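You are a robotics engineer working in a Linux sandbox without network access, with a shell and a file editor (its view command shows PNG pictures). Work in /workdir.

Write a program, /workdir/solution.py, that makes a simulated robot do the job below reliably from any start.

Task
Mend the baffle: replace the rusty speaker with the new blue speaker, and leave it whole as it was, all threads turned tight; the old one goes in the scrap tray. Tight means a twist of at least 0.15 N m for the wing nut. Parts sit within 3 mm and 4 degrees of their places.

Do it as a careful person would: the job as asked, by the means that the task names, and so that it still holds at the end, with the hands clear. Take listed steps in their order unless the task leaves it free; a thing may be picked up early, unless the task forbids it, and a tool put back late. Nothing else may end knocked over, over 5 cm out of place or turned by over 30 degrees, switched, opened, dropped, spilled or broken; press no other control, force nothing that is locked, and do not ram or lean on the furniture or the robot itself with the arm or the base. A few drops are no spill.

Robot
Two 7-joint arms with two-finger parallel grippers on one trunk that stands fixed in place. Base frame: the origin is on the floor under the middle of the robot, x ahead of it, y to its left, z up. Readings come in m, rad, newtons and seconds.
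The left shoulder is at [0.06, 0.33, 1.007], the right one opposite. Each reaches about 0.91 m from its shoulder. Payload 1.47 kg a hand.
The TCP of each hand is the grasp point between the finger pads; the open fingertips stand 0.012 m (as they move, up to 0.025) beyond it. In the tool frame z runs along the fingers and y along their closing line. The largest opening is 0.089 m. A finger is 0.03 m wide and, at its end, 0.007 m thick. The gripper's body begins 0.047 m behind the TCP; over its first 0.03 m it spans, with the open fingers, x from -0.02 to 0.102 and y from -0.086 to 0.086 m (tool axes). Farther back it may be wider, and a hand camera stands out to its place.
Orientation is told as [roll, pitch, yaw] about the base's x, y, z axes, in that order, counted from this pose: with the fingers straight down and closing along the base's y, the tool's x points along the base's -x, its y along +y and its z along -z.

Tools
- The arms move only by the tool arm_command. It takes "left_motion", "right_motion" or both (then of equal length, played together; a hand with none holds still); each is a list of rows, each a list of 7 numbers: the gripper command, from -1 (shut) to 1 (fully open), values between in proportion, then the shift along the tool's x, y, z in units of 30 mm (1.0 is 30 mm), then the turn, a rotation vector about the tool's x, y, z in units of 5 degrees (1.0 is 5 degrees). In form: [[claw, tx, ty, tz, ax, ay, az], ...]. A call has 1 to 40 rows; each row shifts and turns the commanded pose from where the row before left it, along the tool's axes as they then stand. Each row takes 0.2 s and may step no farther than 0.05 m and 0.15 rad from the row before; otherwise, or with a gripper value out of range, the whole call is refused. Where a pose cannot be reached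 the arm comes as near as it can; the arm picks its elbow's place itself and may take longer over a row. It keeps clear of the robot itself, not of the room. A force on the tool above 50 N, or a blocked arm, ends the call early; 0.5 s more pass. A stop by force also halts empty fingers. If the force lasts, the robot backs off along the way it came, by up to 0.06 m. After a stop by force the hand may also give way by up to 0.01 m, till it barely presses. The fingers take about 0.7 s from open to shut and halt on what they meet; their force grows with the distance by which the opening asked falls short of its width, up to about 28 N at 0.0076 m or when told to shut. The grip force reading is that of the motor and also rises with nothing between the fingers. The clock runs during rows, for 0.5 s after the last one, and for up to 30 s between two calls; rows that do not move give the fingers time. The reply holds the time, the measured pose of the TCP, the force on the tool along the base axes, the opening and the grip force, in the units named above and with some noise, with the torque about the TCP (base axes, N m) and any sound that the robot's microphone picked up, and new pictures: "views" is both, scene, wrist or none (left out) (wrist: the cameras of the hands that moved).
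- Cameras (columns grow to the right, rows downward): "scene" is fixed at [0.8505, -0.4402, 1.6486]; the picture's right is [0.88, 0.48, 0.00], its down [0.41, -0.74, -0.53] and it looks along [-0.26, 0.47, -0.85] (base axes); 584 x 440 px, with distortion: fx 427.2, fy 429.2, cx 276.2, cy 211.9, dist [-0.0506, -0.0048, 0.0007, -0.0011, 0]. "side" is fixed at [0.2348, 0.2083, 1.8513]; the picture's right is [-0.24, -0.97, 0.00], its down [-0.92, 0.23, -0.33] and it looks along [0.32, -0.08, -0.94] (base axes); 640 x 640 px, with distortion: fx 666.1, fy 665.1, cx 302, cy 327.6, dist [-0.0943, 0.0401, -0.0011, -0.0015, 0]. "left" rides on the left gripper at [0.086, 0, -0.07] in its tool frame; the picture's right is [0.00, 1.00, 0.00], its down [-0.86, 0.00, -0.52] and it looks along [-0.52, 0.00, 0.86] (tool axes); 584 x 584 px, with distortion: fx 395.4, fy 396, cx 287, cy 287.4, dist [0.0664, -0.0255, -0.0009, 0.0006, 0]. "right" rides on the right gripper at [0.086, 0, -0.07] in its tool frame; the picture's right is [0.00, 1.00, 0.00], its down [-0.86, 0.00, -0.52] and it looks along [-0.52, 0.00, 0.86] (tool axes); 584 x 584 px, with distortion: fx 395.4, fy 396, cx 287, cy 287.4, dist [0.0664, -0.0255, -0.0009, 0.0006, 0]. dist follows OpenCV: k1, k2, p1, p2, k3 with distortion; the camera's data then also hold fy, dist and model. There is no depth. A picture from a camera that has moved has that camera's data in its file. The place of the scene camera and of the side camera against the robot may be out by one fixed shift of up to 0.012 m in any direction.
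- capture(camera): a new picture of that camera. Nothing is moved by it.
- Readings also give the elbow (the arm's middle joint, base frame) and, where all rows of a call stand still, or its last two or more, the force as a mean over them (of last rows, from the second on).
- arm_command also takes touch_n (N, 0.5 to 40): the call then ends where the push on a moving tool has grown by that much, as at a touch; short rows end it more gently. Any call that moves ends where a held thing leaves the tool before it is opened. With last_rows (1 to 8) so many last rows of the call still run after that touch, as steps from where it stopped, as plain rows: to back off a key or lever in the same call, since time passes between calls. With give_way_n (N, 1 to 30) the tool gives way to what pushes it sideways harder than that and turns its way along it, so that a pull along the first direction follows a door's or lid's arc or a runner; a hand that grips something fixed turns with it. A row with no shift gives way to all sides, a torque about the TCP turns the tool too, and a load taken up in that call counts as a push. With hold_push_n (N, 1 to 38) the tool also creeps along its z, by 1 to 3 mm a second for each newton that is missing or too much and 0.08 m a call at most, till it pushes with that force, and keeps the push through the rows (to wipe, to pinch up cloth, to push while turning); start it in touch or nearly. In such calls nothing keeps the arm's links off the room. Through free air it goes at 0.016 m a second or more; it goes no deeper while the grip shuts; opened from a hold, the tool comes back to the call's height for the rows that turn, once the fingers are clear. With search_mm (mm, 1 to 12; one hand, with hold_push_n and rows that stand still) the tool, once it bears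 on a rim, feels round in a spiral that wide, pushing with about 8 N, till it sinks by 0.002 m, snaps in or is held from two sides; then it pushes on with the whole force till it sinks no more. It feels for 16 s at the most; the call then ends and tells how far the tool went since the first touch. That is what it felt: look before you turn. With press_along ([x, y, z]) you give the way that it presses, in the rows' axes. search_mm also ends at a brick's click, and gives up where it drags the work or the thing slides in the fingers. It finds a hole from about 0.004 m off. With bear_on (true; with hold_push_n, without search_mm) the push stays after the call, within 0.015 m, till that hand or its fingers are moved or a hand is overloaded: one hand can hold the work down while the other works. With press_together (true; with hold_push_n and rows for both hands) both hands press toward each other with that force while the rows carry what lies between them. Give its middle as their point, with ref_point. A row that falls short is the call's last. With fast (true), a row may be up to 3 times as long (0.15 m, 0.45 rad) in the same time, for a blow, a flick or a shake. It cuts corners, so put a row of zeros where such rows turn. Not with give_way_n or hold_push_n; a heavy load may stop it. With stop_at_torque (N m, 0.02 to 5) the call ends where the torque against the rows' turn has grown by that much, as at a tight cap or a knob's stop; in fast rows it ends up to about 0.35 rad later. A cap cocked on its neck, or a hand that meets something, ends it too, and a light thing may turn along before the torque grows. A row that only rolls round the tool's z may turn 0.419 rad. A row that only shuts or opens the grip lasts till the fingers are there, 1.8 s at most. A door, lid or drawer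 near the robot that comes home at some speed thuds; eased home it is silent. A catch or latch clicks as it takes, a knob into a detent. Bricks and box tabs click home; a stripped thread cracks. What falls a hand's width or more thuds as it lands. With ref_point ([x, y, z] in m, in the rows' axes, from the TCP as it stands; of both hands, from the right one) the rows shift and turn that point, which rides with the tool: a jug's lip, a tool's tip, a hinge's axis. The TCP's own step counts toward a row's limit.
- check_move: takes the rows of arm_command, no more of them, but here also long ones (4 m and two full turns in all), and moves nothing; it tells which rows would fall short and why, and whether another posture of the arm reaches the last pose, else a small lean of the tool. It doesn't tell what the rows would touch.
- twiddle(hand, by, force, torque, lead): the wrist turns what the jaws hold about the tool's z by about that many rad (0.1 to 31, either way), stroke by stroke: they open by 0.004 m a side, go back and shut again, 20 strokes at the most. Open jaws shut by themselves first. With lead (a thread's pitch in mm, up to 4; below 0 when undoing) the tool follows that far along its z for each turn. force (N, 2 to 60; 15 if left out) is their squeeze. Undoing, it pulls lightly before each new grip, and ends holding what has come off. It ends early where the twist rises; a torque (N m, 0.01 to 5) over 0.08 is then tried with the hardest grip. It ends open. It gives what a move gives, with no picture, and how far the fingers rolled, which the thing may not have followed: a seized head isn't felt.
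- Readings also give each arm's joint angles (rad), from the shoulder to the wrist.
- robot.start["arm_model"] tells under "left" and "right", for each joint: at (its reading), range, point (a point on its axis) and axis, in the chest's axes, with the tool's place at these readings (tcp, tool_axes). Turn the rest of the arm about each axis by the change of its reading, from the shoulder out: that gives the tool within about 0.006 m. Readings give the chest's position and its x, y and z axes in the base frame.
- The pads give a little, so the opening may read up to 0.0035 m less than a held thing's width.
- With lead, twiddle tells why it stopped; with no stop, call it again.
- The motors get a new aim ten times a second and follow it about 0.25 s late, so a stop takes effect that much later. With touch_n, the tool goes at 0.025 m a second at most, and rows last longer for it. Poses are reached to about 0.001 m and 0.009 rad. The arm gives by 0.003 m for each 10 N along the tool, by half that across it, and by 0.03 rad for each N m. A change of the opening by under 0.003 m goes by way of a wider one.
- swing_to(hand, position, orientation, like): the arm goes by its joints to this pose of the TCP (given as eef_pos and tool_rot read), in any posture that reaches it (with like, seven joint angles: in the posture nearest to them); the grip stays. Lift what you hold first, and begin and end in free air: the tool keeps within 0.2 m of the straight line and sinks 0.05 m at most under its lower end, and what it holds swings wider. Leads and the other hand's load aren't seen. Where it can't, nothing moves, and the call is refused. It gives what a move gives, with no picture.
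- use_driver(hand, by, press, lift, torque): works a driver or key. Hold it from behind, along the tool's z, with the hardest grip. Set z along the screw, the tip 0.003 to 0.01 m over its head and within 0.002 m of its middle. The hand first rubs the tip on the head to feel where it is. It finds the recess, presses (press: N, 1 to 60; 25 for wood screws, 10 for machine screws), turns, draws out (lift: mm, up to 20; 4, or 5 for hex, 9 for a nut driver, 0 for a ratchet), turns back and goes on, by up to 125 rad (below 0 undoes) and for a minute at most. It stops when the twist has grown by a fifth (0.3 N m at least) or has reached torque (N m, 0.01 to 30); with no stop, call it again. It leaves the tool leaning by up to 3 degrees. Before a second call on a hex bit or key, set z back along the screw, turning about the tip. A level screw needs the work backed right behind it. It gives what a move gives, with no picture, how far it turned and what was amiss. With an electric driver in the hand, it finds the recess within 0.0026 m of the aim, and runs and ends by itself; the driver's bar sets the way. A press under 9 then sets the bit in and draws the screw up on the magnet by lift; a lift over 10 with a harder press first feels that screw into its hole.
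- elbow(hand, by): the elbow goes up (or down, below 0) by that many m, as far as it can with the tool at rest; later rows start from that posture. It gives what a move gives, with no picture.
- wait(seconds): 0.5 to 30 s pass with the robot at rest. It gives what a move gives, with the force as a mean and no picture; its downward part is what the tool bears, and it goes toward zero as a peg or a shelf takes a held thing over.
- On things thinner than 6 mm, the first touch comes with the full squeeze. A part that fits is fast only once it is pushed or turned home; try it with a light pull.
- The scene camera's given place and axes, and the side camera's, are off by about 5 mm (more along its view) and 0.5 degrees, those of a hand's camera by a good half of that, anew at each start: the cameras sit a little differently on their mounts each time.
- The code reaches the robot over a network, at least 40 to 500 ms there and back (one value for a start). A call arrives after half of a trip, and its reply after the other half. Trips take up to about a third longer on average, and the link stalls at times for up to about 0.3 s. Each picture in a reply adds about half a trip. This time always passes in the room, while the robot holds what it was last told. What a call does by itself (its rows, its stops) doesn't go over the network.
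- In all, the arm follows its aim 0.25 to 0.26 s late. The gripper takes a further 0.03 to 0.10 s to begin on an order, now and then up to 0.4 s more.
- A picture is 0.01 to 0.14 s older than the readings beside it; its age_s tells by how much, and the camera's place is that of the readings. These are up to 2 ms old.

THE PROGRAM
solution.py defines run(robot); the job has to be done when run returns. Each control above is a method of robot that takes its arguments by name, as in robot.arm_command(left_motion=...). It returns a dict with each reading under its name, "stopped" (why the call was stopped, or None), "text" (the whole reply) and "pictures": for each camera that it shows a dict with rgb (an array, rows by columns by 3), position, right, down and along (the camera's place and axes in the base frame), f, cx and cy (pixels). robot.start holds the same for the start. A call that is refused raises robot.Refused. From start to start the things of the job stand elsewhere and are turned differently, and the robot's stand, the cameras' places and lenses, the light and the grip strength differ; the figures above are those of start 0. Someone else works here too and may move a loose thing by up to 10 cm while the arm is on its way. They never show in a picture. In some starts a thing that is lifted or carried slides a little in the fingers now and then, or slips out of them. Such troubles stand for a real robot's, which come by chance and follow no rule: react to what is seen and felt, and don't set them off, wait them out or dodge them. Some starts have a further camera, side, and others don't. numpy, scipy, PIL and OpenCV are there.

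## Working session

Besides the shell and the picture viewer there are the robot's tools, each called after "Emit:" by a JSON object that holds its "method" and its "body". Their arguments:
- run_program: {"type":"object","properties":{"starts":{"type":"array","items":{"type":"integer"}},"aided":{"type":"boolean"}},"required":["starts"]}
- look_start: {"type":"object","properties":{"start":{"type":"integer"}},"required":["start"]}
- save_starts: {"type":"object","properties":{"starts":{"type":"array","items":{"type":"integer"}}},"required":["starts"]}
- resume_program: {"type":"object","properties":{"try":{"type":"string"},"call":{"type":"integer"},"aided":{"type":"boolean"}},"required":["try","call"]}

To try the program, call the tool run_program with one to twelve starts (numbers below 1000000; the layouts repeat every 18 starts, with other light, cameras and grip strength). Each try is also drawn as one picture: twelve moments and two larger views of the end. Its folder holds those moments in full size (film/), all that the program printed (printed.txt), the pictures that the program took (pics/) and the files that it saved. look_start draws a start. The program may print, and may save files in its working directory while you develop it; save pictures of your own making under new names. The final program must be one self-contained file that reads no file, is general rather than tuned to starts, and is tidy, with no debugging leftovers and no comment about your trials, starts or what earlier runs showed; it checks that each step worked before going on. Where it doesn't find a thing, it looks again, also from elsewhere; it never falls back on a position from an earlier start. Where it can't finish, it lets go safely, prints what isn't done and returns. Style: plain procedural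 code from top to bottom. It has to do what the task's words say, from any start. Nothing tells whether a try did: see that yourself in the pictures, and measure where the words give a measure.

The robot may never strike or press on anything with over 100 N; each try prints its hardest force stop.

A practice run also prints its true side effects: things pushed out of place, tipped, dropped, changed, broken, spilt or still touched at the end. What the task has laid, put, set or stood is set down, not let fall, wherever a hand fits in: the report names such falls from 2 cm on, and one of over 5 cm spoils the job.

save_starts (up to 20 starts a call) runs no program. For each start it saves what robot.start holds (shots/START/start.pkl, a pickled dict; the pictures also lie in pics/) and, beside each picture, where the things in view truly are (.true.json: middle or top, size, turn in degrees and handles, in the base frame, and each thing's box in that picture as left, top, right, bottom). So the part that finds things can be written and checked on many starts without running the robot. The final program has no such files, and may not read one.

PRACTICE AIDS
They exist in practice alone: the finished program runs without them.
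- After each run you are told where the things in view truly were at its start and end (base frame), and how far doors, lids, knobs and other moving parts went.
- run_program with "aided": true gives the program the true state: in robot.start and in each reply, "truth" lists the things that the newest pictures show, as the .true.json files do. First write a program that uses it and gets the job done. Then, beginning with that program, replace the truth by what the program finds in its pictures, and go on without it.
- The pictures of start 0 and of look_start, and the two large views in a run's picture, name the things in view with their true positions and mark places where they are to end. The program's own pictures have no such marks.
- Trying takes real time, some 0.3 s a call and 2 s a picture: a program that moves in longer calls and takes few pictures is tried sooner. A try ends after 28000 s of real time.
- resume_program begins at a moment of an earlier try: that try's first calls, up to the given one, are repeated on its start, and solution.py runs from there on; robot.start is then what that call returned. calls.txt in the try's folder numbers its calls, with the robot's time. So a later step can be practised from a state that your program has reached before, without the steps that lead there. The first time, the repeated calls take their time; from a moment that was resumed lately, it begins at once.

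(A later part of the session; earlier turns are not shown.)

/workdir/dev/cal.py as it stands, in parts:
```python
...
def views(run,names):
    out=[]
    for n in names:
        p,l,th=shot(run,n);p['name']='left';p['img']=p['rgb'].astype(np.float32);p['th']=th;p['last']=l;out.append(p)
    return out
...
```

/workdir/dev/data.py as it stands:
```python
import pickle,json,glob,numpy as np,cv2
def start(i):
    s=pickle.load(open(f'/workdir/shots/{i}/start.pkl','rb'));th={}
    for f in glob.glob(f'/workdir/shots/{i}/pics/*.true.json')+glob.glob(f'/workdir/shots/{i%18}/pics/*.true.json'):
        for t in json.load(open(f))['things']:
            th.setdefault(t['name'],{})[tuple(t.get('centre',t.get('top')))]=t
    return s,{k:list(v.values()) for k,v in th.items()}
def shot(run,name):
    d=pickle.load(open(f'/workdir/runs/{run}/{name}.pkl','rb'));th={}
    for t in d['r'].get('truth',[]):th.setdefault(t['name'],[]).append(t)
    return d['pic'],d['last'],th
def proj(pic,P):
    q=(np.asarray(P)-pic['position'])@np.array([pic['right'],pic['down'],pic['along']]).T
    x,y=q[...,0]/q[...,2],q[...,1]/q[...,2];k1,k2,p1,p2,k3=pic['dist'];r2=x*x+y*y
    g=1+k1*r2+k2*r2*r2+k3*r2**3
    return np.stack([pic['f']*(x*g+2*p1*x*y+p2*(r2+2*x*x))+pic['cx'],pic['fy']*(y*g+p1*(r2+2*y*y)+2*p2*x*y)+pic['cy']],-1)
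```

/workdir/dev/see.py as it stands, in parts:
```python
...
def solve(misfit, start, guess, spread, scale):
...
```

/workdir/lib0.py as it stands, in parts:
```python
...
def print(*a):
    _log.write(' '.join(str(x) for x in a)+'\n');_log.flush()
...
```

View /tmp/m1.png

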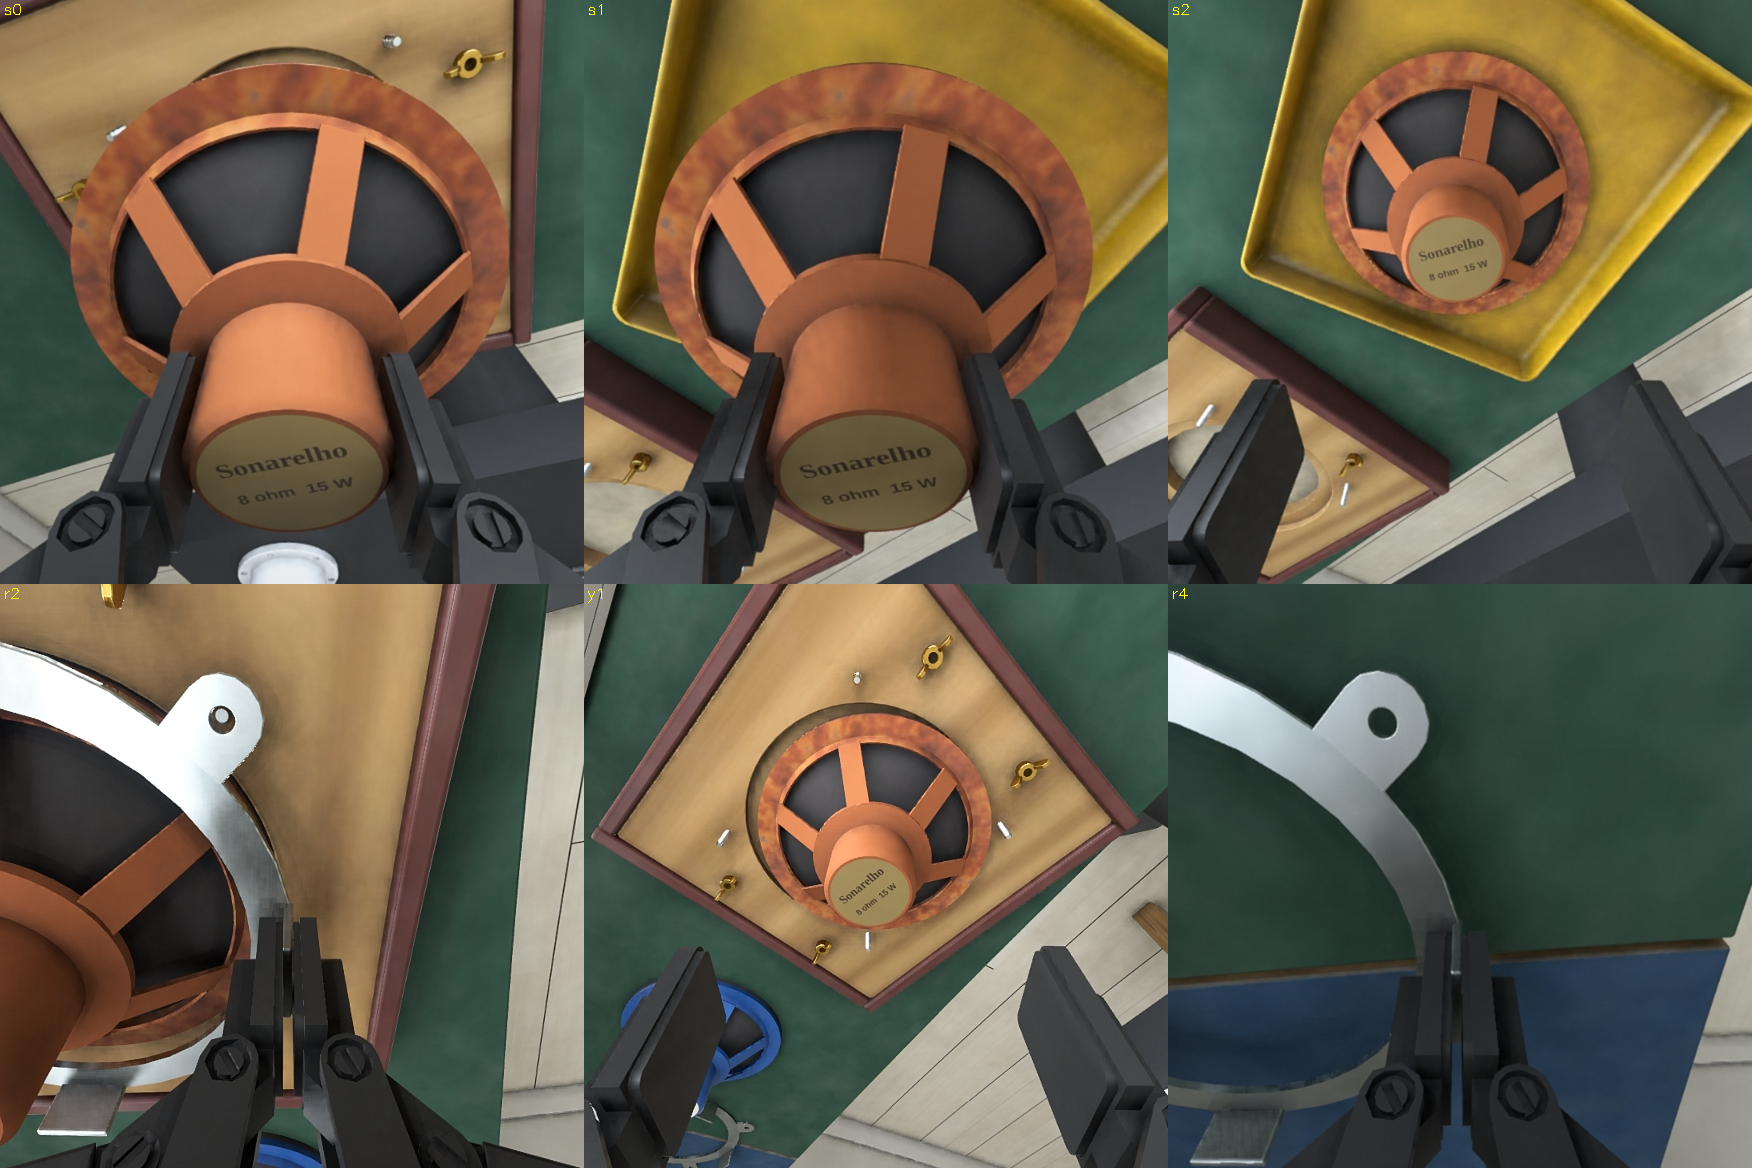

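```bash
cd /workdir/dev && cat > p0_head.py <<'EOF'
"""Mend the baffle: swap the rusty speaker for the blue one and clamp it down again.

A pose is a 4 x 4 matrix in the base frame. A part's origin is the middle of its underside.
"""
import cv2
import numpy as np
from scipy.spatial.transform import Rotation

# Heights over the underside of the board, and sizes of the parts (m).
RECESS_FLOOR = 0.024
WOOD_TOP = 0.030
RING_SEAT = 0.032
NUT_SEAT = 0.035
STUD_TOP = 0.049
STUD_SPACING = 0.0693
WOOD_HALF = 0.1246
SPEAKER_RADIUS = 0.0825
SPEAKER_HEIGHT = 0.081
LABEL_RADIUS = 0.0245
RING_INNER, RING_OUTER, RING_THICK = 0.073, 0.087, 0.003
TAB_RADIUS = 0.0855
TRAY_HALF = 0.11
TRAY_FLOOR = 0.004
PITCH = 0.0008

UP = np.array([0.0, 0.0, 1.0])
CORNERS = ((-1, -1), (1, 1), (-1, 1), (1, -1))

world = {'table': 0.74}
mount = {}


class Trouble(Exception):
    """A step that cannot be finished."""


# ---------------------------------------------------------------- geometry

def pose_of(place=(0, 0, 0), yaw=0.0, lean=(0, 0, 0)):
    pose = np.eye(4)
    pose[:3, :3] = (Rotation.from_rotvec([0, 0, yaw]) * Rotation.from_rotvec(lean)).as_matrix()
    pose[:3, 3] = place
    return pose


def at(pose, points):
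    return np.asarray(points, float) @ pose[:3, :3].T + pose[:3, 3]


def yaw_of(pose):
    return np.arctan2(pose[1, 0] - pose[0, 1], pose[0, 0] + pose[1, 1])


def tilt_of(pose):
    return np.arccos(np.clip(pose[2, 2], -1, 1))


def wrap(angle, period=2 * np.pi):
    return (angle + period / 2) % period - period / 2


def apart(a, b):
    return np.hypot(a[0] - b[0], a[1] - b[1])


def raised(pose, by):
    return pose_of(UP * by) @ pose


def nudged(pose, step):
    return pose @ pose_of(step[:3], lean=step[3:6])

EOF
cat > p1_see.py <<'EOF'

# ---------------------------------------------------------------- pictures

def make_view(name, picture, reading):
    """A picture with its camera's data and a mask of the pixels that no finger hides."""
    view = dict(picture, name=name, image=picture['rgb'].astype(np.float32))
    view['free'] = np.ones(view['image'].shape[:2], np.float32)
    if name + '_opening' in reading:
        gap = reading[name + '_opening'] / 2
        tip = finger_length(2 * gap) + 0.002
        sections = ((tip, gap + 0.009), (-0.02, gap + 0.022), (-0.04, gap + 0.06))
        for side in (-1, 1):
            corners = [[x, side * y, z] for z, outer in sections for x in (-0.017, 0.017) for y in (gap - 0.001, outer)]
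            outline = project(view, at(tool_pose(name, reading), corners), np.zeros(6))
            cv2.fillConvexPoly(view['free'], cv2.convexHull(outline.astype(np.int32)), 0)
    return view


def finger_length(opening):
    return np.interp(opening, [0.03, 0.06, 0.089], [0.0245, 0.021, 0.012])


def tool_pose(hand, reading):
    pose = pose_of(reading[hand + '_eef_pos'])
    pose[:3, :3] = Rotation.from_euler('xyz', reading[hand + '_tool_rot']).as_matrix() @ np.diag([-1.0, 1.0, -1.0])
    return pose


def camera_of(view, error=None):
    error = mount.get(view['name'], np.zeros(6)) if error is None else error
    axes = np.array([view['right'], view['down'], view['along']])
    return view['position'] + error[:3] @ axes, Rotation.from_rotvec(error[3:]).as_matrix() @ axes


def project(view, points, error=None):
    place, axes = camera_of(view, error)
    local = (points - place) @ axes.T
    x, y = np.moveaxis(np.clip(local[..., :2] / np.maximum(local[..., 2:], 1e-6), -1.3, 1.3), -1, 0)
    k1, k2, p1, p2, k3 = view.get('dist', np.zeros(5))
    r2 = x * x + y * y
    gain = 1 + r2 * (k1 + r2 * (k2 + r2 * k3))
    column = view['f'] * (x * gain + 2 * p1 * x * y + p2 * (r2 + 2 * x * x)) + view['cx']
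    row = view.get('fy', view['f']) * (y * gain + p1 * (r2 + 2 * y * y) + 2 * p2 * x * y) + view['cy']
    return np.stack([column, row], -1)


def sample(image, pixels):
    return cv2.remap(image, pixels.astype(np.float32), None, cv2.INTER_LINEAR)


# Hue (degrees) and saturation of each surface.
COLOURS = {'wood': (25, 46, 0.3, 0.64), 'yellow': (35, 56, 0.45, 1), 'blue': (203, 235, 0.35, 1),
           'rust': (5, 28, 0.42, 1), 'mat': (110, 180, 0.14, 0.6), 'tan': (30, 58, 0.22, 0.62)}
# Mixes of red, green and blue that fall off at the edge of each surface.
MIXES = {'frame': (0, -1, 1), 'tray': (1, 0, -0.8), 'blue flange': (-0.3, -0.7, 1), 'blue label': (1, 0, 0),
         'rust flange': (0.72, -1, 0.1), 'rust label': (-0.66, 1, 0)}


def layer(view, kind):
    """One number for each pixel: how much it looks like that kind of surface."""
    if kind not in view:
        image = cv2.GaussianBlur(view['image'], (0, 0), 0.7)
        hue, saturation, value = cv2.split(cv2.cvtColor(image / 255, cv2.COLOR_RGB2HSV))
        if kind in COLOURS:
            low, high, pale, rich = COLOURS[kind]
            shade = (hue >= low) & (hue <= high) & (saturation >= pale) & (saturation <= rich)
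        elif kind in MIXES:
            shade = image @ np.array(MIXES[kind], np.float32)
        elif kind == 'pale':
            shade = (saturation < 0.24) & (value > 0.33)
        elif kind == 'steel':
            shade = np.sqrt(np.maximum(1.5 * image.min(2) - 0.5 * image.max(2), 0)) * 16
        else:
            shade = (1 - (image[..., 2] + 2) / (image[..., 1] + 2)) * (hue > 27) * (hue < 70)
        view[kind] = shade.astype(np.float32)
    return view[kind]


# ---------------------------------------------------------------- coarse search on level planes

def grid(half, cell):
    steps = np.arange(-round(half / cell), round(half / cell) + 1) * cell
    return np.meshgrid(steps, steps)


def from_above(views, kind, middle, half, z, cell):
    """Maps of a level plane: the share of the views that show that surface, and whether any view sees it."""
    x, y = grid(half, cell)
    points = np.stack([x + middle[0], y + middle[1], np.full_like(x, z)], -1)
    total, count = np.zeros(x.shape, np.float32), np.zeros(x.shape, np.float32)
    for view in views:
        pixels = project(view, points)
        free = sample(view['free'], pixels)
        total += free * sample(layer(view, kind), pixels)
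        count += free
    return total / np.maximum(count, 1e-3), np.minimum(count, 1)


def search(views, zones, middle, half, heights, period=None, cell=0.004):
    """Poses near the middle at which every zone of a part shows its surface, the best one first.

    A zone is (kind of surface, height over the part's origin, wanted or not, test of x and y).
    """
    x, y = grid(0.2, cell)
    found = []
    for z in heights:
        maps = {zone[:2]: None for zone in zones}
        for kind, height in maps:
            maps[kind, height] = from_above(views, kind, middle, half + 0.2, z + height, cell)
        for yaw in np.arange(-period / 2, period / 2, np.radians(5)) if period else [0.0]:
            score = 1.0
            for kind, height, wanted, test in zones:
                patch = test(x * np.cos(yaw) + y * np.sin(yaw), y * np.cos(yaw) - x * np.sin(yaw)).astype(np.float32)
                share, seen = maps[kind, height]
                hits = cv2.matchTemplate(seen * (share if wanted else 1 - share), patch, cv2.TM_CCORR)
                area = cv2.matchTemplate(seen, patch, cv2.TM_CCORR)
                score = score * np.maximum(hits, 0) / (0.8 * area + 0.2 * patch.sum())
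            for _ in range(3):
                row, column = np.unravel_index(score.argmax(), score.shape)
                offset = (np.array([column, row]) - score.shape[0] // 2) * cell
                found.append((score[row, column], pose_of([*(offset + middle[:2]), z], yaw)))
                cv2.circle(score, (int(column), int(row)), int(0.08 / cell), 0, -1)
    return sorted(found, key=lambda entry: -entry[0])


def round_band(inner, outer):
    return lambda x, y: (np.hypot(x, y) >= inner) & (np.hypot(x, y) <= outer)


def square_band(inner, outer, hole=0.0):
    return lambda x, y: (np.maximum(abs(x), abs(y)) >= inner) & (np.maximum(abs(x), abs(y)) <= outer) & (np.hypot(x, y) >= hole)


def lug_patches(x, y):
    return np.hypot(abs(x) - STUD_SPACING, abs(y) - STUD_SPACING) <= 0.01


ZONES = {
    'board': [('wood', WOOD_TOP, True, square_band(0, 0.122, 0.092)), ('wood', WOOD_TOP, False, square_band(0.127, 0.145)),
              ('wood', WOOD_TOP, False, round_band(0, 0.06))],
    'tray': [('yellow', 0.02, True, square_band(0, 0.108)), ('yellow', 0.02, False, square_band(0.115, 0.14))],
    'blue speaker': [('blue', 0.008, True, round_band(0.068, 0.082)), ('blue', 0.008, False, round_band(0.086, 0.1)),
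                     ('blue', 0.04, True, round_band(0, 0.045)), ('pale', SPEAKER_HEIGHT, True, round_band(0, 0.024))],
    'rusty speaker': [('rust', 0.04, True, round_band(0.025, 0.075)), ('tan', SPEAKER_HEIGHT, True, round_band(0, 0.023)),
                      ('tan', SPEAKER_HEIGHT, False, round_band(0.026, 0.036))],
    'ring': [('pale', RING_THICK, True, round_band(RING_INNER, RING_OUTER)), ('pale', RING_THICK, True, lug_patches),
             ('pale', RING_THICK, False, round_band(0.055, 0.07))]}


# ---------------------------------------------------------------- fine fit to a part's edges

def arc(radius, low, high, facing=1, angles=np.radians(np.arange(0, 360, 4)), middle=(0, 0)):
    """Edge points: x, y, the way their wall faces, and the heights of its foot and its top."""
    way = np.c_[np.cos(angles), np.sin(angles)]
    return np.c_[middle + radius * way, facing * way, np.tile([low, high], (len(way), 1))]


def line(start, end, facing, low, high, count):
    return np.c_[np.linspace(start, end, count), np.tile([*facing, low, high], (count, 1))]


def four_times(*edges):
    turns = [np.eye(2), np.array([[0, 1], [-1, 0]]), -np.eye(2), np.array([[0, -1], [1, 0]])]
    return np.concatenate([np.c_[edge[:, :2] @ turn, edge[:, 2:4] @ turn, edge[:, 4:]] for edge in edges for turn in turns])


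def ring_edges():
    lug, across = np.array([STUD_SPACING, STUD_SPACING]), np.array([1, -1]) / np.sqrt(2)
    flanks = [line(lug + 0.01 * side, 0.91 * lug + 0.01 * side, side, np.nan, RING_THICK, 6) for side in (across, -across)]
    return four_times(arc(RING_INNER, np.nan, RING_THICK, -1, np.radians(np.arange(2, 90, 2))),
                      arc(RING_OUTER, np.nan, RING_THICK, 1, np.radians(np.r_[13:37:2, 54:78:2])),
                      arc(0.01, np.nan, RING_THICK, 1, np.radians(np.arange(-45, 136, 12)), lug), *flanks)


def speaker_edges(colour):
    return [(colour + ' flange', arc(SPEAKER_RADIUS, 0.0, 0.008)),
            (colour + ' label', arc(LABEL_RADIUS, SPEAKER_HEIGHT, SPEAKER_HEIGHT))]


EDGES = {
    'board': [('frame', four_times(line([WOOD_HALF, -0.115], [WOOD_HALF, 0.115], [-1, 0], WOOD_TOP, WOOD_TOP + 0.002, 47)))],
    'tray': [('tray', four_times(line([TRAY_HALF, -0.09], [TRAY_HALF, 0.09], [1, 0], 0.002, 0.029, 30)))],
    'blue speaker': speaker_edges('blue'), 'rusty speaker': speaker_edges('rust'), 'ring': [('steel', ring_edges())]}


def trace(view, kind, edge, pose, reach):
    """Finds a part's edge points in a picture, within so many pixels of where the pose puts them."""
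    eye = at(np.linalg.inv(pose), camera_of(view)[0])
    wall_shows = ((eye[:2] - edge[:, :2]) * edge[:, 2:4]).sum(1) > 0.002
    points = np.c_[edge[:, :2], np.where(wall_shows, edge[:, 4], edge[:, 5])]
    known = np.isfinite(points[:, 2])
    points, out = points[known], np.c_[edge[known, 2:4], np.zeros(known.sum())]
    pixels = project(view, at(pose, points))
    along = project(view, at(pose, points + 1e-4 * np.cross(UP, out))) - pixels
    normal = np.c_[along[:, 1], -along[:, 0]] / (np.linalg.norm(along, axis=1, keepdims=True) + 1e-12)
    normal *= np.sign(((project(view, at(pose, points + 1e-4 * out)) - pixels) * normal).sum(1, keepdims=True))
    steps = np.arange(-reach - 2, reach + 2.1, 0.5)
    lines = pixels[:, None] + steps[:, None] * normal[:, None]
    profile = sample(layer(view, kind), lines)
    fall = profile[:, :-4] - profile[:, 4:]
    best = fall[:, 2:-2].argmax(1) + 2
    before, peak, after = (fall[np.arange(len(best)), best + k] for k in (-1, 0, 1))
    shift = steps[best + 2] + 0.25 * (before - after) / np.minimum(before - 2 * peak + after, -1e-6)
    in_sight = sample(view['free'], lines).min(1) > 0.99
    good = in_sight & (peak >= np.maximum(before, after)) & (peak > max(3, 0.25 * np.percentile(peak * in_sight, 90)))
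    return points[good], (pixels + shift[:, None] * normal)[good], normal[good], in_sight.sum()


def fit(views, name, guess, spread, reaches=(14, 7, 3, 3), camera_spread=np.zeros(6)):
    """The pose that lays a part's edges on those in the pictures, and the share of edge points that agree.

    The spreads say how far the pose, and the camera on its mount, may be from what is assumed.
    """
    camera = views[0]['name']
    spread = np.r_[spread, camera_spread]
    assumed = np.r_[np.zeros(6), mount.get(camera, np.zeros(6))]
    values, loose = assumed.copy(), np.flatnonzero(spread)
    for reach in reaches:
        traces = [(view, *trace(view, kind, edge, nudged(guess, values), reach)) for view in views for kind, edge in EDGES[name]]

        def misfit(trial):
            pose = nudged(guess, trial)
            return np.concatenate([((project(view, at(pose, points), trial[6:]) - pixels) * normal).sum(1)
                                   for view, points, pixels, normal, _ in traces])

        for _ in range(4):
            miss = misfit(values)
            slopes = np.stack([(misfit(values + 1e-6 * np.eye(12)[k]) - miss) / 1e-6 for k in loose], 1)
            weighted = slopes.T / (1 + (5 * miss / reach) ** 2)
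            values[loose] -= np.linalg.solve(weighted @ slopes + np.diag(spread[loose] ** -2.0),
                                             weighted @ miss + (values - assumed)[loose] / spread[loose] ** 2)
        mount[camera] = values[6:].copy()
    return nudged(guess, values), (abs(misfit(values)) < 1).sum() / max(sum(entry[4] for entry in traces), 40)

EOF
cat > t1.py <<'EOF'
exec(open('p0_head.py').read()+open('p1_see.py').read())
from data import start,shot
import time
np.set_printoptions(suppress=True,linewidth=200)
NM={'board':'baffle board','tray':'scrap tray','blue speaker':'blue speaker','ring':'clamp ring','rusty speaker':'rusty speaker'}
def sviews(i):
    s,th=start(i);return [make_view(k,p,s) for k,p in s['pictures'].items()],th
def rviews(run,names):
    out=[]
    for n in names:
        p,l,th=shot(run,n);v=make_view('left',p,l);v['th']=th;v['last']=l;out.append(v)
    return out
if __name__=='__main__':
  for i in range(36):
    vs,th=sviews(i);t0=time.time();o=''
    for sel in (vs,[v for v in vs if v['name']!='side']):
      for name,per in (('board',np.pi/2),('tray',np.pi/2),('blue speaker',None)):
        f=search(sel,ZONES[name],[0.6,0.15],0.7,[0.74],per,0.006);t=th[NM[name]][0]
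        sec=[s for s,p in f if apart(p[:3,3],f[0][1][:3,3])>0.08][0]
        o+=' | %s %.2f/%.2f e%3.0f %3.0f'%(name[:4],f[0][0],sec,apart(f[0][1][:3,3],t['centre'])*1000,np.degrees(wrap(yaw_of(f[0][1])-np.radians(t['yaw']),np.pi/2)) if per else 0)
    print(i,o,'%.1f'%(time.time()-t0))
EOF
python3 t1.py
```

```text
0  | boar 0.78/0.40 e  3   3 | tray 0.78/0.51 e  5  -1 | blue 0.32/0.10 e  4   0 | boar 0.84/0.32 e  3  -2 | tray 0.79/0.53 e  7  -1 | blue 0.59/0.10 e  9   0 1.7
1  | boar 0.81/0.36 e  6   2 | tray 0.88/0.45 e  6   1 | blue 0.45/0.01 e  8   0 | boar 0.86/0.38 e  6   2 | tray 0.86/0.52 e  6   1 | blue 0.53/0.02 e  8   0 1.6
2  | boar 0.68/0.28 e  9   0 | tray 0.62/0.46 e 24   4 | blue 0.37/0.06 e  5   0 | boar 0.63/0.30 e 16  -5 | tray 0.64/0.46 e 56 -16 | blue 0.48/0.03 e 16   0 1.5
3  | boar 0.68/0.32 e  2   1 | tray 0.83/0.52 e  4   1 | blue 0.28/0.01 e  1   0 | boar 0.69/0.33 e  5   1 | tray 0.74/0.51 e 32  -4 | blue 0.47/0.01 e  7   0 1.7
4  | boar 0.79/0.31 e  4   2 | tray 0.83/0.47 e  1  -2 | blue 0.50/0.01 e  5   0 | boar 0.81/0.31 e  2   2 | tray 0.84/0.51 e  5  -2 | blue 0.57/0.01 e  5   0 1.7
5  | boar 0.80/0.34 e  7  -3 | tray 0.86/0.48 e  5   4 | blue 0.39/0.07 e  7   0 | boar 0.79/0.41 e  7  -3 | tray 0.81/0.51 e  5   4 | blue 0.31/0.04 e  7   0 1.5
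6  | boar 0.79/0.33 e  9   3 | tray 0.75/0.49 e  8  -2 | blue 0.47/0.01 e 15   0 | boar 0.80/0.36 e  9   3 | tray 0.66/0.45 e 30  -2 | blue 0.42/0.01 e 15   0 1.5
7  | boar 0.85/0.33 e  1   2 | tray 0.72/0.41 e  3   1 | blue 0.28/0.09 e  5   0 | boar 0.88/0.34 e  1   2 | tray 0.94/0.50 e  3   1 | blue 0.46/0.09 e  5   0 1.5
8  | boar 0.74/0.31 e  2   0 | tray 0.82/0.47 e  5  -2 | blue 0.36/0.05 e  4   0 | boar 0.73/0.31 e  8   0 | tray 0.75/0.45 e 11  -2 | blue 0.35/0.08 e 16   0 1.5
9  | boar 0.79/0.32 e  4   2 | tray 0.82/0.48 e  5   3 | blue 0.24/0.01 e  8   0 | boar 0.85/0.33 e 13   2 | tray 0.76/0.51 e  7   3 | blue 0.31/0.01 e 15   0 1.5
10  | boar 0.78/0.34 e  3   1 | tray 0.79/0.47 e  6  -1 | blue 0.47/0.08 e  9   0 | boar 0.77/0.36 e  9   1 | tray 0.70/0.47 e 14   4 | blue 0.47/0.02 e 10   0 1.5
11  | boar 0.72/0.28 e  9  -1 | tray 0.86/0.50 e  7   0 | blue 0.41/0.06 e  5   0 | boar 0.71/0.30 e  9  -1 | tray 0.85/0.49 e 20   0 | blue 0.42/0.06 e 22   0 1.6
12  | boar 0.83/0.29 e  5   0 | tray 0.67/0.40 e  6   1 | blue 0.47/0.01 e  6   0 | boar 0.83/0.31 e  5   0 | tray 0.54/0.34 e  8   1 | blue 0.47/0.02 e  6   0 1.6
13  | boar 0.71/0.32 e  8  -2 | tray 0.87/0.53 e  5  -2 | blue 0.22/0.11 e  7   0 | boar 0.66/0.27 e  8  -2 | tray 0.84/0.50 e 14   3 | blue 0.15/0.11 e  3   0 1.5
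14  | boar 0.81/0.32 e  4   1 | tray 0.71/0.47 e  7  -1 | blue 0.37/0.09 e  4   0 | boar 0.88/0.37 e  4   1 | tray 0.70/0.47 e  1  -1 | blue 0.57/0.09 e  4   0 1.5Traceback (most recent call last):
  File "/workdir/dev/t1.py", line 19, in <module>
    sec=[s for s,p in f if apart(p[:3,3],f[0][1][:3,3])>0.08][0]
        ~~~~~~~~~~~~~~~~~~~~~~~~~~~~~~~~~~~~~~~~~~~~~~~~~~~~~^^^
IndexError: list index out of range
```

```bash
cd /workdir/dev && sed -i 's/>0.08\]\[0\]/>0.08];sec=sec[0] if sec else 0/' t1.py && python3 t1.py | tail -21
cat > t2.py <<'EOF'
from t1 import *
import t1
def desc(p):return '%s yaw %.2f tilt %.2f'%((p[:3,3]*1000).round(2),np.degrees(yaw_of(p)),np.degrees(tilt_of(p)))
def tr(v,name):
    t=v['th'][NM[name]][0];return '%s %s %s %s'%(t['centre'],t['yaw'],t['tilt'],t['foot_top_z'])
FLAT=np.array([.02,.02,0,0,0,.1]);FREE=np.array([.02,.02,.01,.1,.1,.1]);CAM=np.array([.003]*3+[.005]*3)
def calib(run):
    mount.clear()
    vs=rviews(run,['v%d'%i for i in range(8)]+['n0','p0'])
    g=search(vs[:4],ZONES['board'],[0.6,0.15],0.2,[0.74],np.pi/2)[0][1]
    b,q=fit(vs,'board',g,FLAT,(25,14,7,3,3),CAM)
    print(run,desc(b),'%.2f'%q,(mount['left']*1000).round(1));return b
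def draw(v,name,pose,im=None):
    im=v['rgb'].copy() if im is None else im
    im[v['free']==0]=im[v['free']==0]//2+np.array([60,0,0],np.uint8)
    for kind,e in EDGES[name]:
        P,uv,n,_=trace(v,kind,e,pose,3)
        for a,b in zip(project(v,at(pose,P)),uv):
            cv2.circle(im,tuple(int(c) for c in b.round()),1,(0,255,0) if np.linalg.norm(a-b)<1 else (255,0,255),-1)
    return im
if __name__=='__main__':
  ims=[]
  for run in ('007_start0','007_start9','007_start10'):
    b=calib(run)
    for n in ('v1','v2','v6','w0','x0','x3','y0','y2','s0','s1','s2','z0','z1','z2','z3','r0','r1','r2','r3','r4','r5'):
      try:v=rviews(run,[n])[0]
      except FileNotFoundError:continue
      names=['rusty speaker'] if n[0] in 'vwxys' else ['blue speaker'] if n[0]=='z' else ['ring']
      if n[0] in 'vw':names+=['ring']
      if n in('s1','s2'):names+=['tray']
      for name in names:
        if NM[name] not in v['th']:continue
        t=v['th'][NM[name]][0]
        if apart(t['centre'],v['last']['left_eef_pos'])>0.15:continue
        t0=time.time()
        zf=t['centre'][2]-t['size'][2]/2
        if n[0]=='r' and n!='r5' or n in('s0','s1'):sc,g=0,pose_of([t['centre'][0]+0.001,t['centre'][1]-0.001,zf+0.001],np.radians(t['yaw']+0.5))
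        else:sc,g=search([v],ZONES[name],t['centre'],0.12,0.74+np.arange(0,0.06,0.008),np.pi/2 if name in('ring','tray') else None)[0]
        p,q=fit([v],name,g,FREE if name!='tray' else FLAT)
        print('  ',n,name[:5],'%.2f'%sc,(g[:3,3]*1000).round(),desc(p),'q %.2f'%q,'|',tr(v,name),'%.1fs'%(time.time()-t0))
        if n in('v1','x0','s0','s1','z1','r2','r3') and run!='007_start0' or n=='r2':ims.append(draw(v,name,p))
  ims=ims[:16]+[0*ims[0]]*(16-len(ims))
  cv2.imwrite('/tmp/m1.png',np.vstack([np.hstack(ims[k:k+4]) for k in (0,4,8,12)])[...,::-1])
EOF
python3 t2.py
```

```text
15  | boar 0.78/0.40 e  3   3 | tray 0.87/0.00 e  0   3 | blue 0.47/0.01 e  8   0 | boar 0.82/0.40 e  3   3 | tray 0.82/0.47 e  6   3 | blue 0.52/0.01 e  6   0 2.0
16  | boar 0.68/0.29 e  4  -1 | tray 0.86/0.47 e  4  -3 | blue 0.36/0.09 e  4   0 | boar 0.68/0.30 e 17  -6 | tray 0.81/0.47 e  4  -3 | blue 0.33/0.01 e  8   0 1.7
17  | boar 0.79/0.36 e  4   3 | tray 0.75/0.46 e 11   1 | blue 0.48/0.02 e  7   0 | boar 0.82/0.39 e  4   3 | tray 0.79/0.49 e 14   1 | blue 0.46/0.02 e  7   0 1.7
18  | boar 0.84/0.48 e  3  -2 | tray 0.82/0.50 e  1  -1 | blue 0.40/0.10 e  9   0 | boar 0.87/0.46 e  3  -2 | tray 0.76/0.50 e  1  -1 | blue 0.48/0.01 e  4   0 1.8
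19  | boar 0.83/0.33 e  5   2 | tray 0.91/0.46 e  8   1 | blue 0.47/0.02 e  6   0 | boar 0.86/0.35 e  5   2 | tray 0.87/0.49 e  8   1 | blue 0.42/0.02 e  6   0 1.8
20  | boar 0.76/0.29 e  9   0 | tray 0.71/0.47 e 13  -1 | blue 0.28/0.02 e 10   0 | boar 0.76/0.30 e  4   0 | tray 0.62/0.43 e 34 -11 | blue 0.19/0.01 e  5   0 1.8
21  | boar 0.75/0.32 e  6   1 | tray 0.83/0.50 e  4  -4 | blue 0.47/0.01 e  6   0 | boar 0.75/0.33 e  6   1 | tray 0.77/0.51 e  3  -4 | blue 0.54/0.02 e  9   0 1.9
22  | boar 0.85/0.35 e  2   2 | tray 0.73/0.42 e  1  -2 | blue 0.47/0.01 e  1   0 | boar 0.88/0.35 e  6   2 | tray 0.61/0.40 e 13   3 | blue 0.47/0.01 e  1   0 2.0
23  | boar 0.70/0.29 e  7  -3 | tray 0.85/0.46 e 11  -1 | blue 0.30/0.17 e  7   0 | boar 0.82/0.32 e  4  -3 | tray 0.92/0.41 e  8  -1 | blue 0.42/0.15 e  1   0 1.8
24  | boar 0.79/0.33 e  3   3 | tray 0.83/0.46 e  6  -2 | blue 0.35/0.03 e  2   0 | boar 0.84/0.41 e  4  -2 | tray 0.80/0.47 e  8  -2 | blue 0.42/0.02 e  8   0 1.9
25  | boar 0.71/0.36 e 13   2 | tray 0.81/0.49 e 11   1 | blue 0.34/0.05 e  8   0 | boar 0.68/0.36 e  5   2 | tray 0.75/0.49 e  8   1 | blue 0.24/0.02 e 11   0 1.7
26  | boar 0.69/0.31 e 11   0 | tray 0.91/0.00 e 11  -2 | blue 0.46/0.09 e 11   0 | boar 0.63/0.34 e 11   5 | tray 0.88/0.48 e 11  -2 | blue 0.56/0.04 e 24   0 1.9
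27  | boar 0.84/0.30 e  5   2 | tray 0.82/0.46 e  5   3 | blue 0.48/0.01 e  5   0 | boar 0.85/0.37 e  6   2 | tray 0.75/0.46 e  9  -2 | blue 0.55/0.01 e  5   0 1.7
28  | boar 0.85/0.37 e  3   1 | tray 0.84/0.49 e  4  -1 | blue 0.48/0.04 e  4   0 | boar 0.90/0.40 e  3   1 | tray 0.85/0.53 e  7   4 | blue 0.49/0.04 e  4   0 1.7
29  | boar 0.75/0.30 e  3  -1 | tray 0.83/0.49 e  7   0 | blue 0.42/0.06 e  2   0 | boar 0.84/0.32 e  7  -1 | tray 0.76/0.48 e 15 -10 | blue 0.44/0.01 e  7   0 1.6
30  | boar 0.83/0.29 e  2   0 | tray 0.86/0.49 e  6   1 | blue 0.45/0.03 e  5   0 | boar 0.87/0.29 e  2   0 | tray 0.80/0.48 e  6   1 | blue 0.51/0.02 e  1   0 1.6
31  | boar 0.79/0.33 e  8  -2 | tray 0.92/0.49 e  6  -2 | blue 0.31/0.14 e  7   0 | boar 0.81/0.29 e  2  -2 | tray 0.92/0.49 e  6  -2 | blue 0.28/0.27 e347   0 1.6
32  | boar 0.66/0.36 e  4   1 | tray 0.63/0.41 e  5  -1 | blue 0.39/0.03 e  5   0 | boar 0.64/0.36 e  4   1 | tray 0.49/0.36 e  7  -1 | blue 0.43/0.01 e 14   0 1.5
33  | boar 0.74/0.32 e  3  -2 | tray 0.84/0.48 e  8   3 | blue 0.31/0.01 e  6   0 | boar 0.84/0.34 e  8   3 | tray 0.87/0.48 e  6   3 | blue 0.56/0.01 e  8   0 1.6
34  | boar 0.81/0.28 e  5  -1 | tray 0.86/0.45 e  4  -3 | blue 0.56/0.03 e  4   0 | boar 0.82/0.28 e  5  -1 | tray 0.80/0.46 e  4  -3 | blue 0.68/0.04 e 10   0 1.6
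35  | boar 0.79/0.39 e 12  -2 | tray 0.92/0.48 e  6   1 | blue 0.37/0.11 e 16   0 | boar 0.84/0.38 e  4  -2 | tray 0.94/0.45 e  6   1 | blue 0.60/0.11 e  7   0 1.5
007_start0 [621.28 197.24 740.  ] yaw -12.69 tilt 0.00 0.99 [-1.  -0.6 -2.2 -0.2 -6.2  2.3]
   v1 rusty 0.40 [613. 209. 740.] [612.06 209.38 740.6 ] yaw -3.75 tilt 0.79 q 0.65 | [0.621, 0.197, 0.804] -103.0 0 [0.764, 0.845] 0.4s
   v1 ring 0.41 [621. 197. 764.] [620.73 197.63 771.  ] yaw -12.75 tilt 0.23 q 0.83 | [0.621, 0.197, 0.783] -103.0 0 [0.772, 0.794] 2.1s
   v2 rusty 0.39 [609. 189. 740.] [607.68 188.19 740.  ] yaw -1.40 tilt 0.50 q 0.71 | [0.621, 0.197, 0.804] -103.0 0 [0.764, 0.845] 0.3s
   v2 ring 0.42 [621. 193. 756.] [620.72 196.71 771.14] yaw -12.69 tilt 0.33 q 0.84 | [0.621, 0.197, 0.783] -103.0 0 [0.772, 0.794] 2.3s
   v6 rusty 0.29 [605. 185. 740.] [610.39 190.4  750.07] yaw 1.14 tilt 0.33 q 0.52 | [0.621, 0.197, 0.804] -103.0 0 [0.764, 0.845] 0.3s
   v6 ring 0.26 [621. 193. 764.] [620.72 196.95 771.25] yaw -12.79 tilt 0.16 q 0.68 | [0.621, 0.197, 0.783] -103.0 0 [0.772, 0.794] 2.2s
   w0 rusty 0.38 [633. 205. 740.] [631.56 206.93 742.82] yaw -0.32 tilt 1.06 q 0.55 | [0.621, 0.197, 0.805] -103.0 0 [0.764, 0.845] 0.4s
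   w0 ring 0.70 [621. 197. 772.] [621.91 198.26 771.34] yaw -12.55 tilt 0.10 q 0.98 | [0.621, 0.197, 0.783] -103.0 0 [0.772, 0.794] 2.2s
   x0 rusty 0.48 [632. 205. 740.] [628.11 201.03 757.49] yaw -0.48 tilt 5.55 q 0.13 | [0.62, 0.197, 0.805] -103.0 0 [0.764, 0.845] 0.3s
   x3 rusty 0.48 [624. 185. 740.] [620.05 196.2  760.33] yaw 12.08 tilt 1.97 q 0.07 | [0.62, 0.197, 0.805] -103.0 0 [0.764, 0.845] 0.3s
   y0 rusty 0.41 [628. 206. 740.] [626.65 209.02 745.14] yaw 0.95 tilt 2.10 q 0.58 | [0.616, 0.198, 0.808] -106.0 3 [0.763, 0.854] 0.3s
   y2 rusty 0.52 [600. 190. 740.] [599.35 190.36 746.72] yaw -0.41 tilt 4.00 q 0.59 | [0.616, 0.198, 0.808] -106.0 3 [0.763, 0.854] 0.3s
   s0 rusty 0.00 [617. 197. 769.] [612.79 196.38 773.05] yaw -106.78 tilt 2.46 q 0.23 | [0.616, 0.198, 0.808] -106.0 3 [0.763, 0.854] 0.1s
   z0 blue  0.46 [645. 507. 740.] [643.11 501.85 764.85] yaw -1.79 tilt 5.68 q 0.14 | [0.645, 0.507, 0.78] -34.0 0 [0.74, 0.821] 0.4s
   z1 blue  0.48 [645. 507. 740.] [635.27 512.7  719.89] yaw -2.90 tilt 0.77 q 0.50 | [0.645, 0.507, 0.78] -34.0 0 [0.74, 0.821] 0.4s
   z2 blue  0.44 [645. 507. 740.] [651.17 515.81 756.34] yaw 1.59 tilt 2.35 q 0.11 | [0.645, 0.507, 0.78] -34.0 0 [0.74, 0.821] 0.4s
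   z3 blue  0.41 [645. 507. 740.] [643.65 505.67 739.75] yaw -0.28 tilt 2.31 q 0.23 | [0.645, 0.507, 0.78] -34.0 0 [0.74, 0.821] 0.4s
   r0 ring 0.00 [622. 196. 773.] [621.33 198.32 770.66] yaw -102.62 tilt 0.67 q 0.88 | [0.621, 0.197, 0.783] -103.0 0 [0.772, 0.794] 0.1s
   r1 ring 0.00 [621. 196. 773.] [620.51 198.16 773.57] yaw -102.63 tilt 0.86 q 1.00 | [0.62, 0.197, 0.783] -103.0 0 [0.772, 0.794] 0.1s
   r2 ring 0.00 [621. 197. 787.] [619.55 198.7  787.51] yaw -102.71 tilt 2.51 q 1.00 | [0.62, 0.198, 0.797] -103.0 3 [0.781, 0.813] 0.1s
   r3 ring 0.00 [622. 198. 865.] [620.62 199.84 865.36] yaw -102.69 tilt 1.60 q 0.98 | [0.621, 0.199, 0.875] -103.0 2 [0.861, 0.888] 0.1s
   r4 ring 0.00 [617. 716. 758.] [616.24 717.94 759.51] yaw -102.77 tilt 0.58 q 0.98 | [0.616, 0.717, 0.768] -103.0 1 [0.755, 0.781] 0.1s
   r5 ring 0.64 [616. 718. 740.] [615.93 718.78 739.85] yaw -12.72 tilt 0.16 q 1.00 | [0.616, 0.718, 0.751] -103.0 0 [0.74, 0.762] 2.3s
007_start9 [625.05 154.35 740.  ] yaw -1.83 tilt 0.00 0.97 [ 4.   1.  -2.6  3.8 -0.7 -2.4]
   v1 rusty 0.41 [618. 166. 740.] [621.37 160.11 745.63] yaw -4.62 tilt 3.35 q 0.54 | [0.626, 0.154, 0.804] -92.0 0 [0.764, 0.845] 0.4s
   v1 ring 0.40 [626. 158. 756.] [624.83 155.   771.06] yaw -1.82 tilt 0.28 q 0.80 | [0.626, 0.154, 0.783] -92.0 0 [0.772, 0.794] 2.6s
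   v2 rusty 0.41 [614. 150. 740.] [614.49 147.84 742.46] yaw -0.22 tilt 1.21 q 0.53 | [0.626, 0.154, 0.804] -92.0 0 [0.764, 0.845] 0.4s
   v2 ring 0.40 [622. 150. 756.] [624.4  154.24 771.25] yaw -1.75 tilt 0.26 q 0.80 | [0.626, 0.154, 0.783] -92.0 0 [0.772, 0.794] 3.0s
   v6 rusty 0.37 [606. 146. 740.] [614.37 148.91 749.8 ] yaw 0.05 tilt 0.65 q 0.51 | [0.626, 0.154, 0.804] -92.0 0 [0.764, 0.845] 0.4s
   v6 ring 0.27 [618. 150. 764.] [624.35 154.09 771.19] yaw 38.23 tilt 0.13 q 0.55 | [0.626, 0.154, 0.783] -92.0 0 [0.772, 0.794] 2.6s
   w0 rusty 0.40 [638. 162. 740.] [627.17 153.73 752.96] yaw 0.35 tilt 3.63 q 0.32 | [0.626, 0.154, 0.805] -92.0 0 [0.764, 0.845] 0.4s
   w0 ring 0.77 [626. 154. 764.] [625.35 154.52 771.15] yaw -1.78 tilt 0.32 q 0.98 | [0.626, 0.154, 0.783] -92.0 0 [0.772, 0.794] 2.5s
   x0 rusty 0.47 [638. 162. 740.] [637.93 163.28 741.97] yaw 3.79 tilt 1.75 q 0.59 | [0.626, 0.154, 0.805] -92.0 0 [0.764, 0.845] 0.4s
   x3 rusty 0.51 [630. 142. 740.] [630.1  139.32 741.71] yaw -1.76 tilt 1.55 q 0.59 | [0.626, 0.154, 0.805] -92.0 0 [0.764, 0.845] 0.4s
   s0 rusty 0.00 [626. 153. 856.] [625.33 153.49 857.23] yaw -95.15 tilt 0.88 q 0.58 | [0.625, 0.154, 0.896] -92.0 0 [0.856, 0.937] 0.1s
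   z0 blue  0.41 [701. 422. 740.] [707.91 433.58 718.37] yaw 0.16 tilt 1.88 q 0.60 | [0.701, 0.422, 0.78] 168.0 0 [0.74, 0.821] 0.5s
   z1 blue  0.45 [701. 422. 740.] [687.87 433.99 714.87] yaw 2.67 tilt 2.82 q 0.62 | [0.701, 0.422, 0.78] 168.0 0 [0.74, 0.821] 0.4s
   z2 blue  0.41 [701. 422. 740.] [691.42 410.22 718.12] yaw -0.15 tilt 1.77 q 0.58 | [0.701, 0.422, 0.78] 168.0 0 [0.74, 0.821] 0.4s
   z3 blue  0.30 [701. 422. 740.] [692.87 428.66 770.44] yaw 2.24 tilt 3.26 q 0.07 | [0.701, 0.422, 0.78] 168.0 0 [0.74, 0.821] 0.5s
   r0 ring 0.00 [627. 153. 773.] [624.94 153.83 773.82] yaw -91.72 tilt 1.36 q 0.89 | [0.626, 0.154, 0.783] -92.0 0 [0.772, 0.794] 0.1s
   r1 ring 0.00 [627. 153. 773.] [625.22 154.07 772.67] yaw -91.79 tilt 0.58 q 1.00 | [0.626, 0.154, 0.783] -92.0 0 [0.772, 0.794] 0.1s
   r2 ring 0.00 [626. 154. 794.] [625.05 154.82 794.02] yaw -91.80 tilt 0.75 q 0.98 | [0.625, 0.155, 0.804] -92.0 1 [0.792, 0.817] 0.1s
   r3 ring 0.00 [627. 153. 869.] [624.79 155.05 868.45] yaw -92.30 tilt 2.41 q 1.00 | [0.626, 0.154, 0.879] -92.0 1 [0.866, 0.892] 0.1s
   r4 ring 0.00 [669. 631. 759.] [668.06 631.88 760.36] yaw -92.06 tilt 0.91 q 1.00 | [0.668, 0.632, 0.769] -92.0 1 [0.757, 0.782] 0.1s
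   r5 ring 0.79 [669. 632. 740.] [668.01 631.76 740.48] yaw -1.99 tilt 0.15 q 0.96 | [0.669, 0.632, 0.751] -92.0 0 [0.74, 0.762] 2.5s
007_start10 [512.31 144.41 740.  ] yaw -6.33 tilt 0.00 0.98 [ 0.1 -4.5  4.4  4.2  6.3 -2. ]
   v1 rusty 0.37 [509. 152. 748.] [506.84 157.42 742.78] yaw -0.23 tilt 0.30 q 0.52 | [0.513, 0.144, 0.804] -96.0 0 [0.764, 0.845] 0.5s
   v1 ring 0.42 [513. 148. 756.] [512.18 144.79 771.27] yaw -6.31 tilt 0.35 q 0.83 | [0.513, 0.144, 0.783] -96.0 0 [0.772, 0.794] 2.5s
   v2 rusty 0.38 [497. 140. 740.] [498.09 138.86 742.69] yaw 0.82 tilt 0.78 q 0.63 | [0.513, 0.144, 0.804] -96.0 0 [0.764, 0.845] 0.4s
   v2 ring 0.43 [513. 144. 764.] [511.72 144.2  771.72] yaw -6.35 tilt 0.40 q 0.84 | [0.513, 0.144, 0.783] -96.0 0 [0.772, 0.794] 2.5s
   v6 rusty 0.31 [493. 136. 740.] [500.32 139.31 750.75] yaw 0.47 tilt 0.25 q 0.51 | [0.513, 0.144, 0.804] -96.0 0 [0.764, 0.845] 0.4s
   v6 ring 0.29 [513. 144. 772.] [511.82 144.29 771.56] yaw -6.32 tilt 0.28 q 0.72 | [0.513, 0.144, 0.783] -96.0 0 [0.772, 0.794] 2.5s
   w0 rusty 0.39 [525. 152. 740.] [524.04 151.37 743.38] yaw 0.41 tilt 1.11 q 0.54 | [0.513, 0.144, 0.805] -96.0 0 [0.764, 0.845] 0.4s
   w0 ring 0.83 [513. 144. 772.] [513.05 144.47 771.7 ] yaw -6.15 tilt 0.25 q 0.98 | [0.513, 0.144, 0.783] -96.0 0 [0.772, 0.794] 2.7s
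   x0 rusty 0.44 [524. 148. 740.] [514.09 144.44 758.82] yaw 6.92 tilt 1.29 q 0.12 | [0.512, 0.144, 0.805] -96.0 0 [0.764, 0.845] 0.4s
   x3 rusty 0.46 [516. 132. 740.] [516.28 128.93 743.08] yaw -5.02 tilt 1.38 q 0.59 | [0.512, 0.144, 0.805] -96.0 0 [0.764, 0.845] 0.4s
   s0 rusty 0.00 [512. 142. 856.] [510.27 144.03 851.78] yaw -98.71 tilt 3.13 q 0.20 | [0.511, 0.143, 0.895] -96.0 0 [0.854, 0.935] 0.1s
   s1 rusty 0.00 [ 540. -181.  804.] [ 540.09 -179.99  803.85] yaw -122.72 tilt 0.58 q 0.31 | [0.539, -0.18, 0.844] -121.0 0 [0.803, 0.886] 0.1s
   s1 tray 0.00 [ 541. -195.  741.] [ 539.49 -193.18  741.  ] yaw -74.50 tilt 0.00 q 0.49 | [0.54, -0.194, 0.755] -74.0 0 [0.74, 0.77] 0.1s
   s2 rusty 0.49 [ 540. -179.  740.] [ 543.27 -180.55  756.61] yaw 0.71 tilt 2.01 q 0.06 | [0.54, -0.179, 0.784] -121.0 0 [0.744, 0.825] 0.4s
   s2 tray 0.50 [ 536. -190.  748.] [ 537.6  -192.35  748.  ] yaw 15.49 tilt 0.00 q 0.37 | [0.54, -0.194, 0.755] -74.0 0 [0.74, 0.77] 1.8s
   z0 blue  0.47 [554. 472. 740.] [555.14 463.97 760.05] yaw -0.52 tilt 5.51 q 0.16 | [0.554, 0.472, 0.78] -66.0 0 [0.74, 0.821] 0.5s
   z1 blue  0.47 [554. 472. 740.] [541.08 480.28 717.97] yaw -0.87 tilt 1.64 q 0.60 | [0.554, 0.472, 0.78] -66.0 0 [0.74, 0.821] 0.5s
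   z2 blue  0.48 [554. 472. 740.] [556.66 479.15 762.3 ] yaw -0.73 tilt 3.20 q 0.11 | [0.554, 0.472, 0.78] -66.0 0 [0.74, 0.821] 0.5s
   z3 blue  0.45 [554. 472. 740.] [553.02 474.56 749.2 ] yaw 0.44 tilt 1.61 q 0.24 | [0.554, 0.472, 0.78] -66.0 0 [0.74, 0.821] 0.5s
   r0 ring 0.00 [514. 143. 773.] [512.91 144.2  771.95] yaw -96.35 tilt 0.52 q 0.92 | [0.513, 0.144, 0.783] -96.0 0 [0.772, 0.794] 0.1s
   r1 ring 0.00 [512. 143. 773.] [511.74 144.44 772.65] yaw -96.23 tilt 0.16 q 1.00 | [0.511, 0.144, 0.783] -96.0 0 [0.772, 0.794] 0.1s
   r2 ring 0.00 [513. 143. 795.] [512.   144.67 795.23] yaw -95.90 tilt 1.47 q 1.00 | [0.512, 0.144, 0.805] -96.0 1 [0.793, 0.818] 0.1s
   r3 ring 0.00 [513. 141. 869.] [512.05 142.54 870.25] yaw -96.07 tilt 0.93 q 0.98 | [0.512, 0.142, 0.879] -96.0 1 [0.867, 0.892] 0.1s
   r4 ring 0.00 [523. 680. 762.] [521.96 680.7  762.83] yaw -96.34 tilt 0.11 q 1.00 | [0.522, 0.681, 0.772] -96.0 1 [0.76, 0.785] 0.1s
   r5 ring 0.74 [523. 681. 740.] [522.63 681.79 739.69] yaw -6.14 tilt 0.30 q 1.00 | [0.523, 0.681, 0.751] -96.0 0 [0.74, 0.762] 2.7s
```

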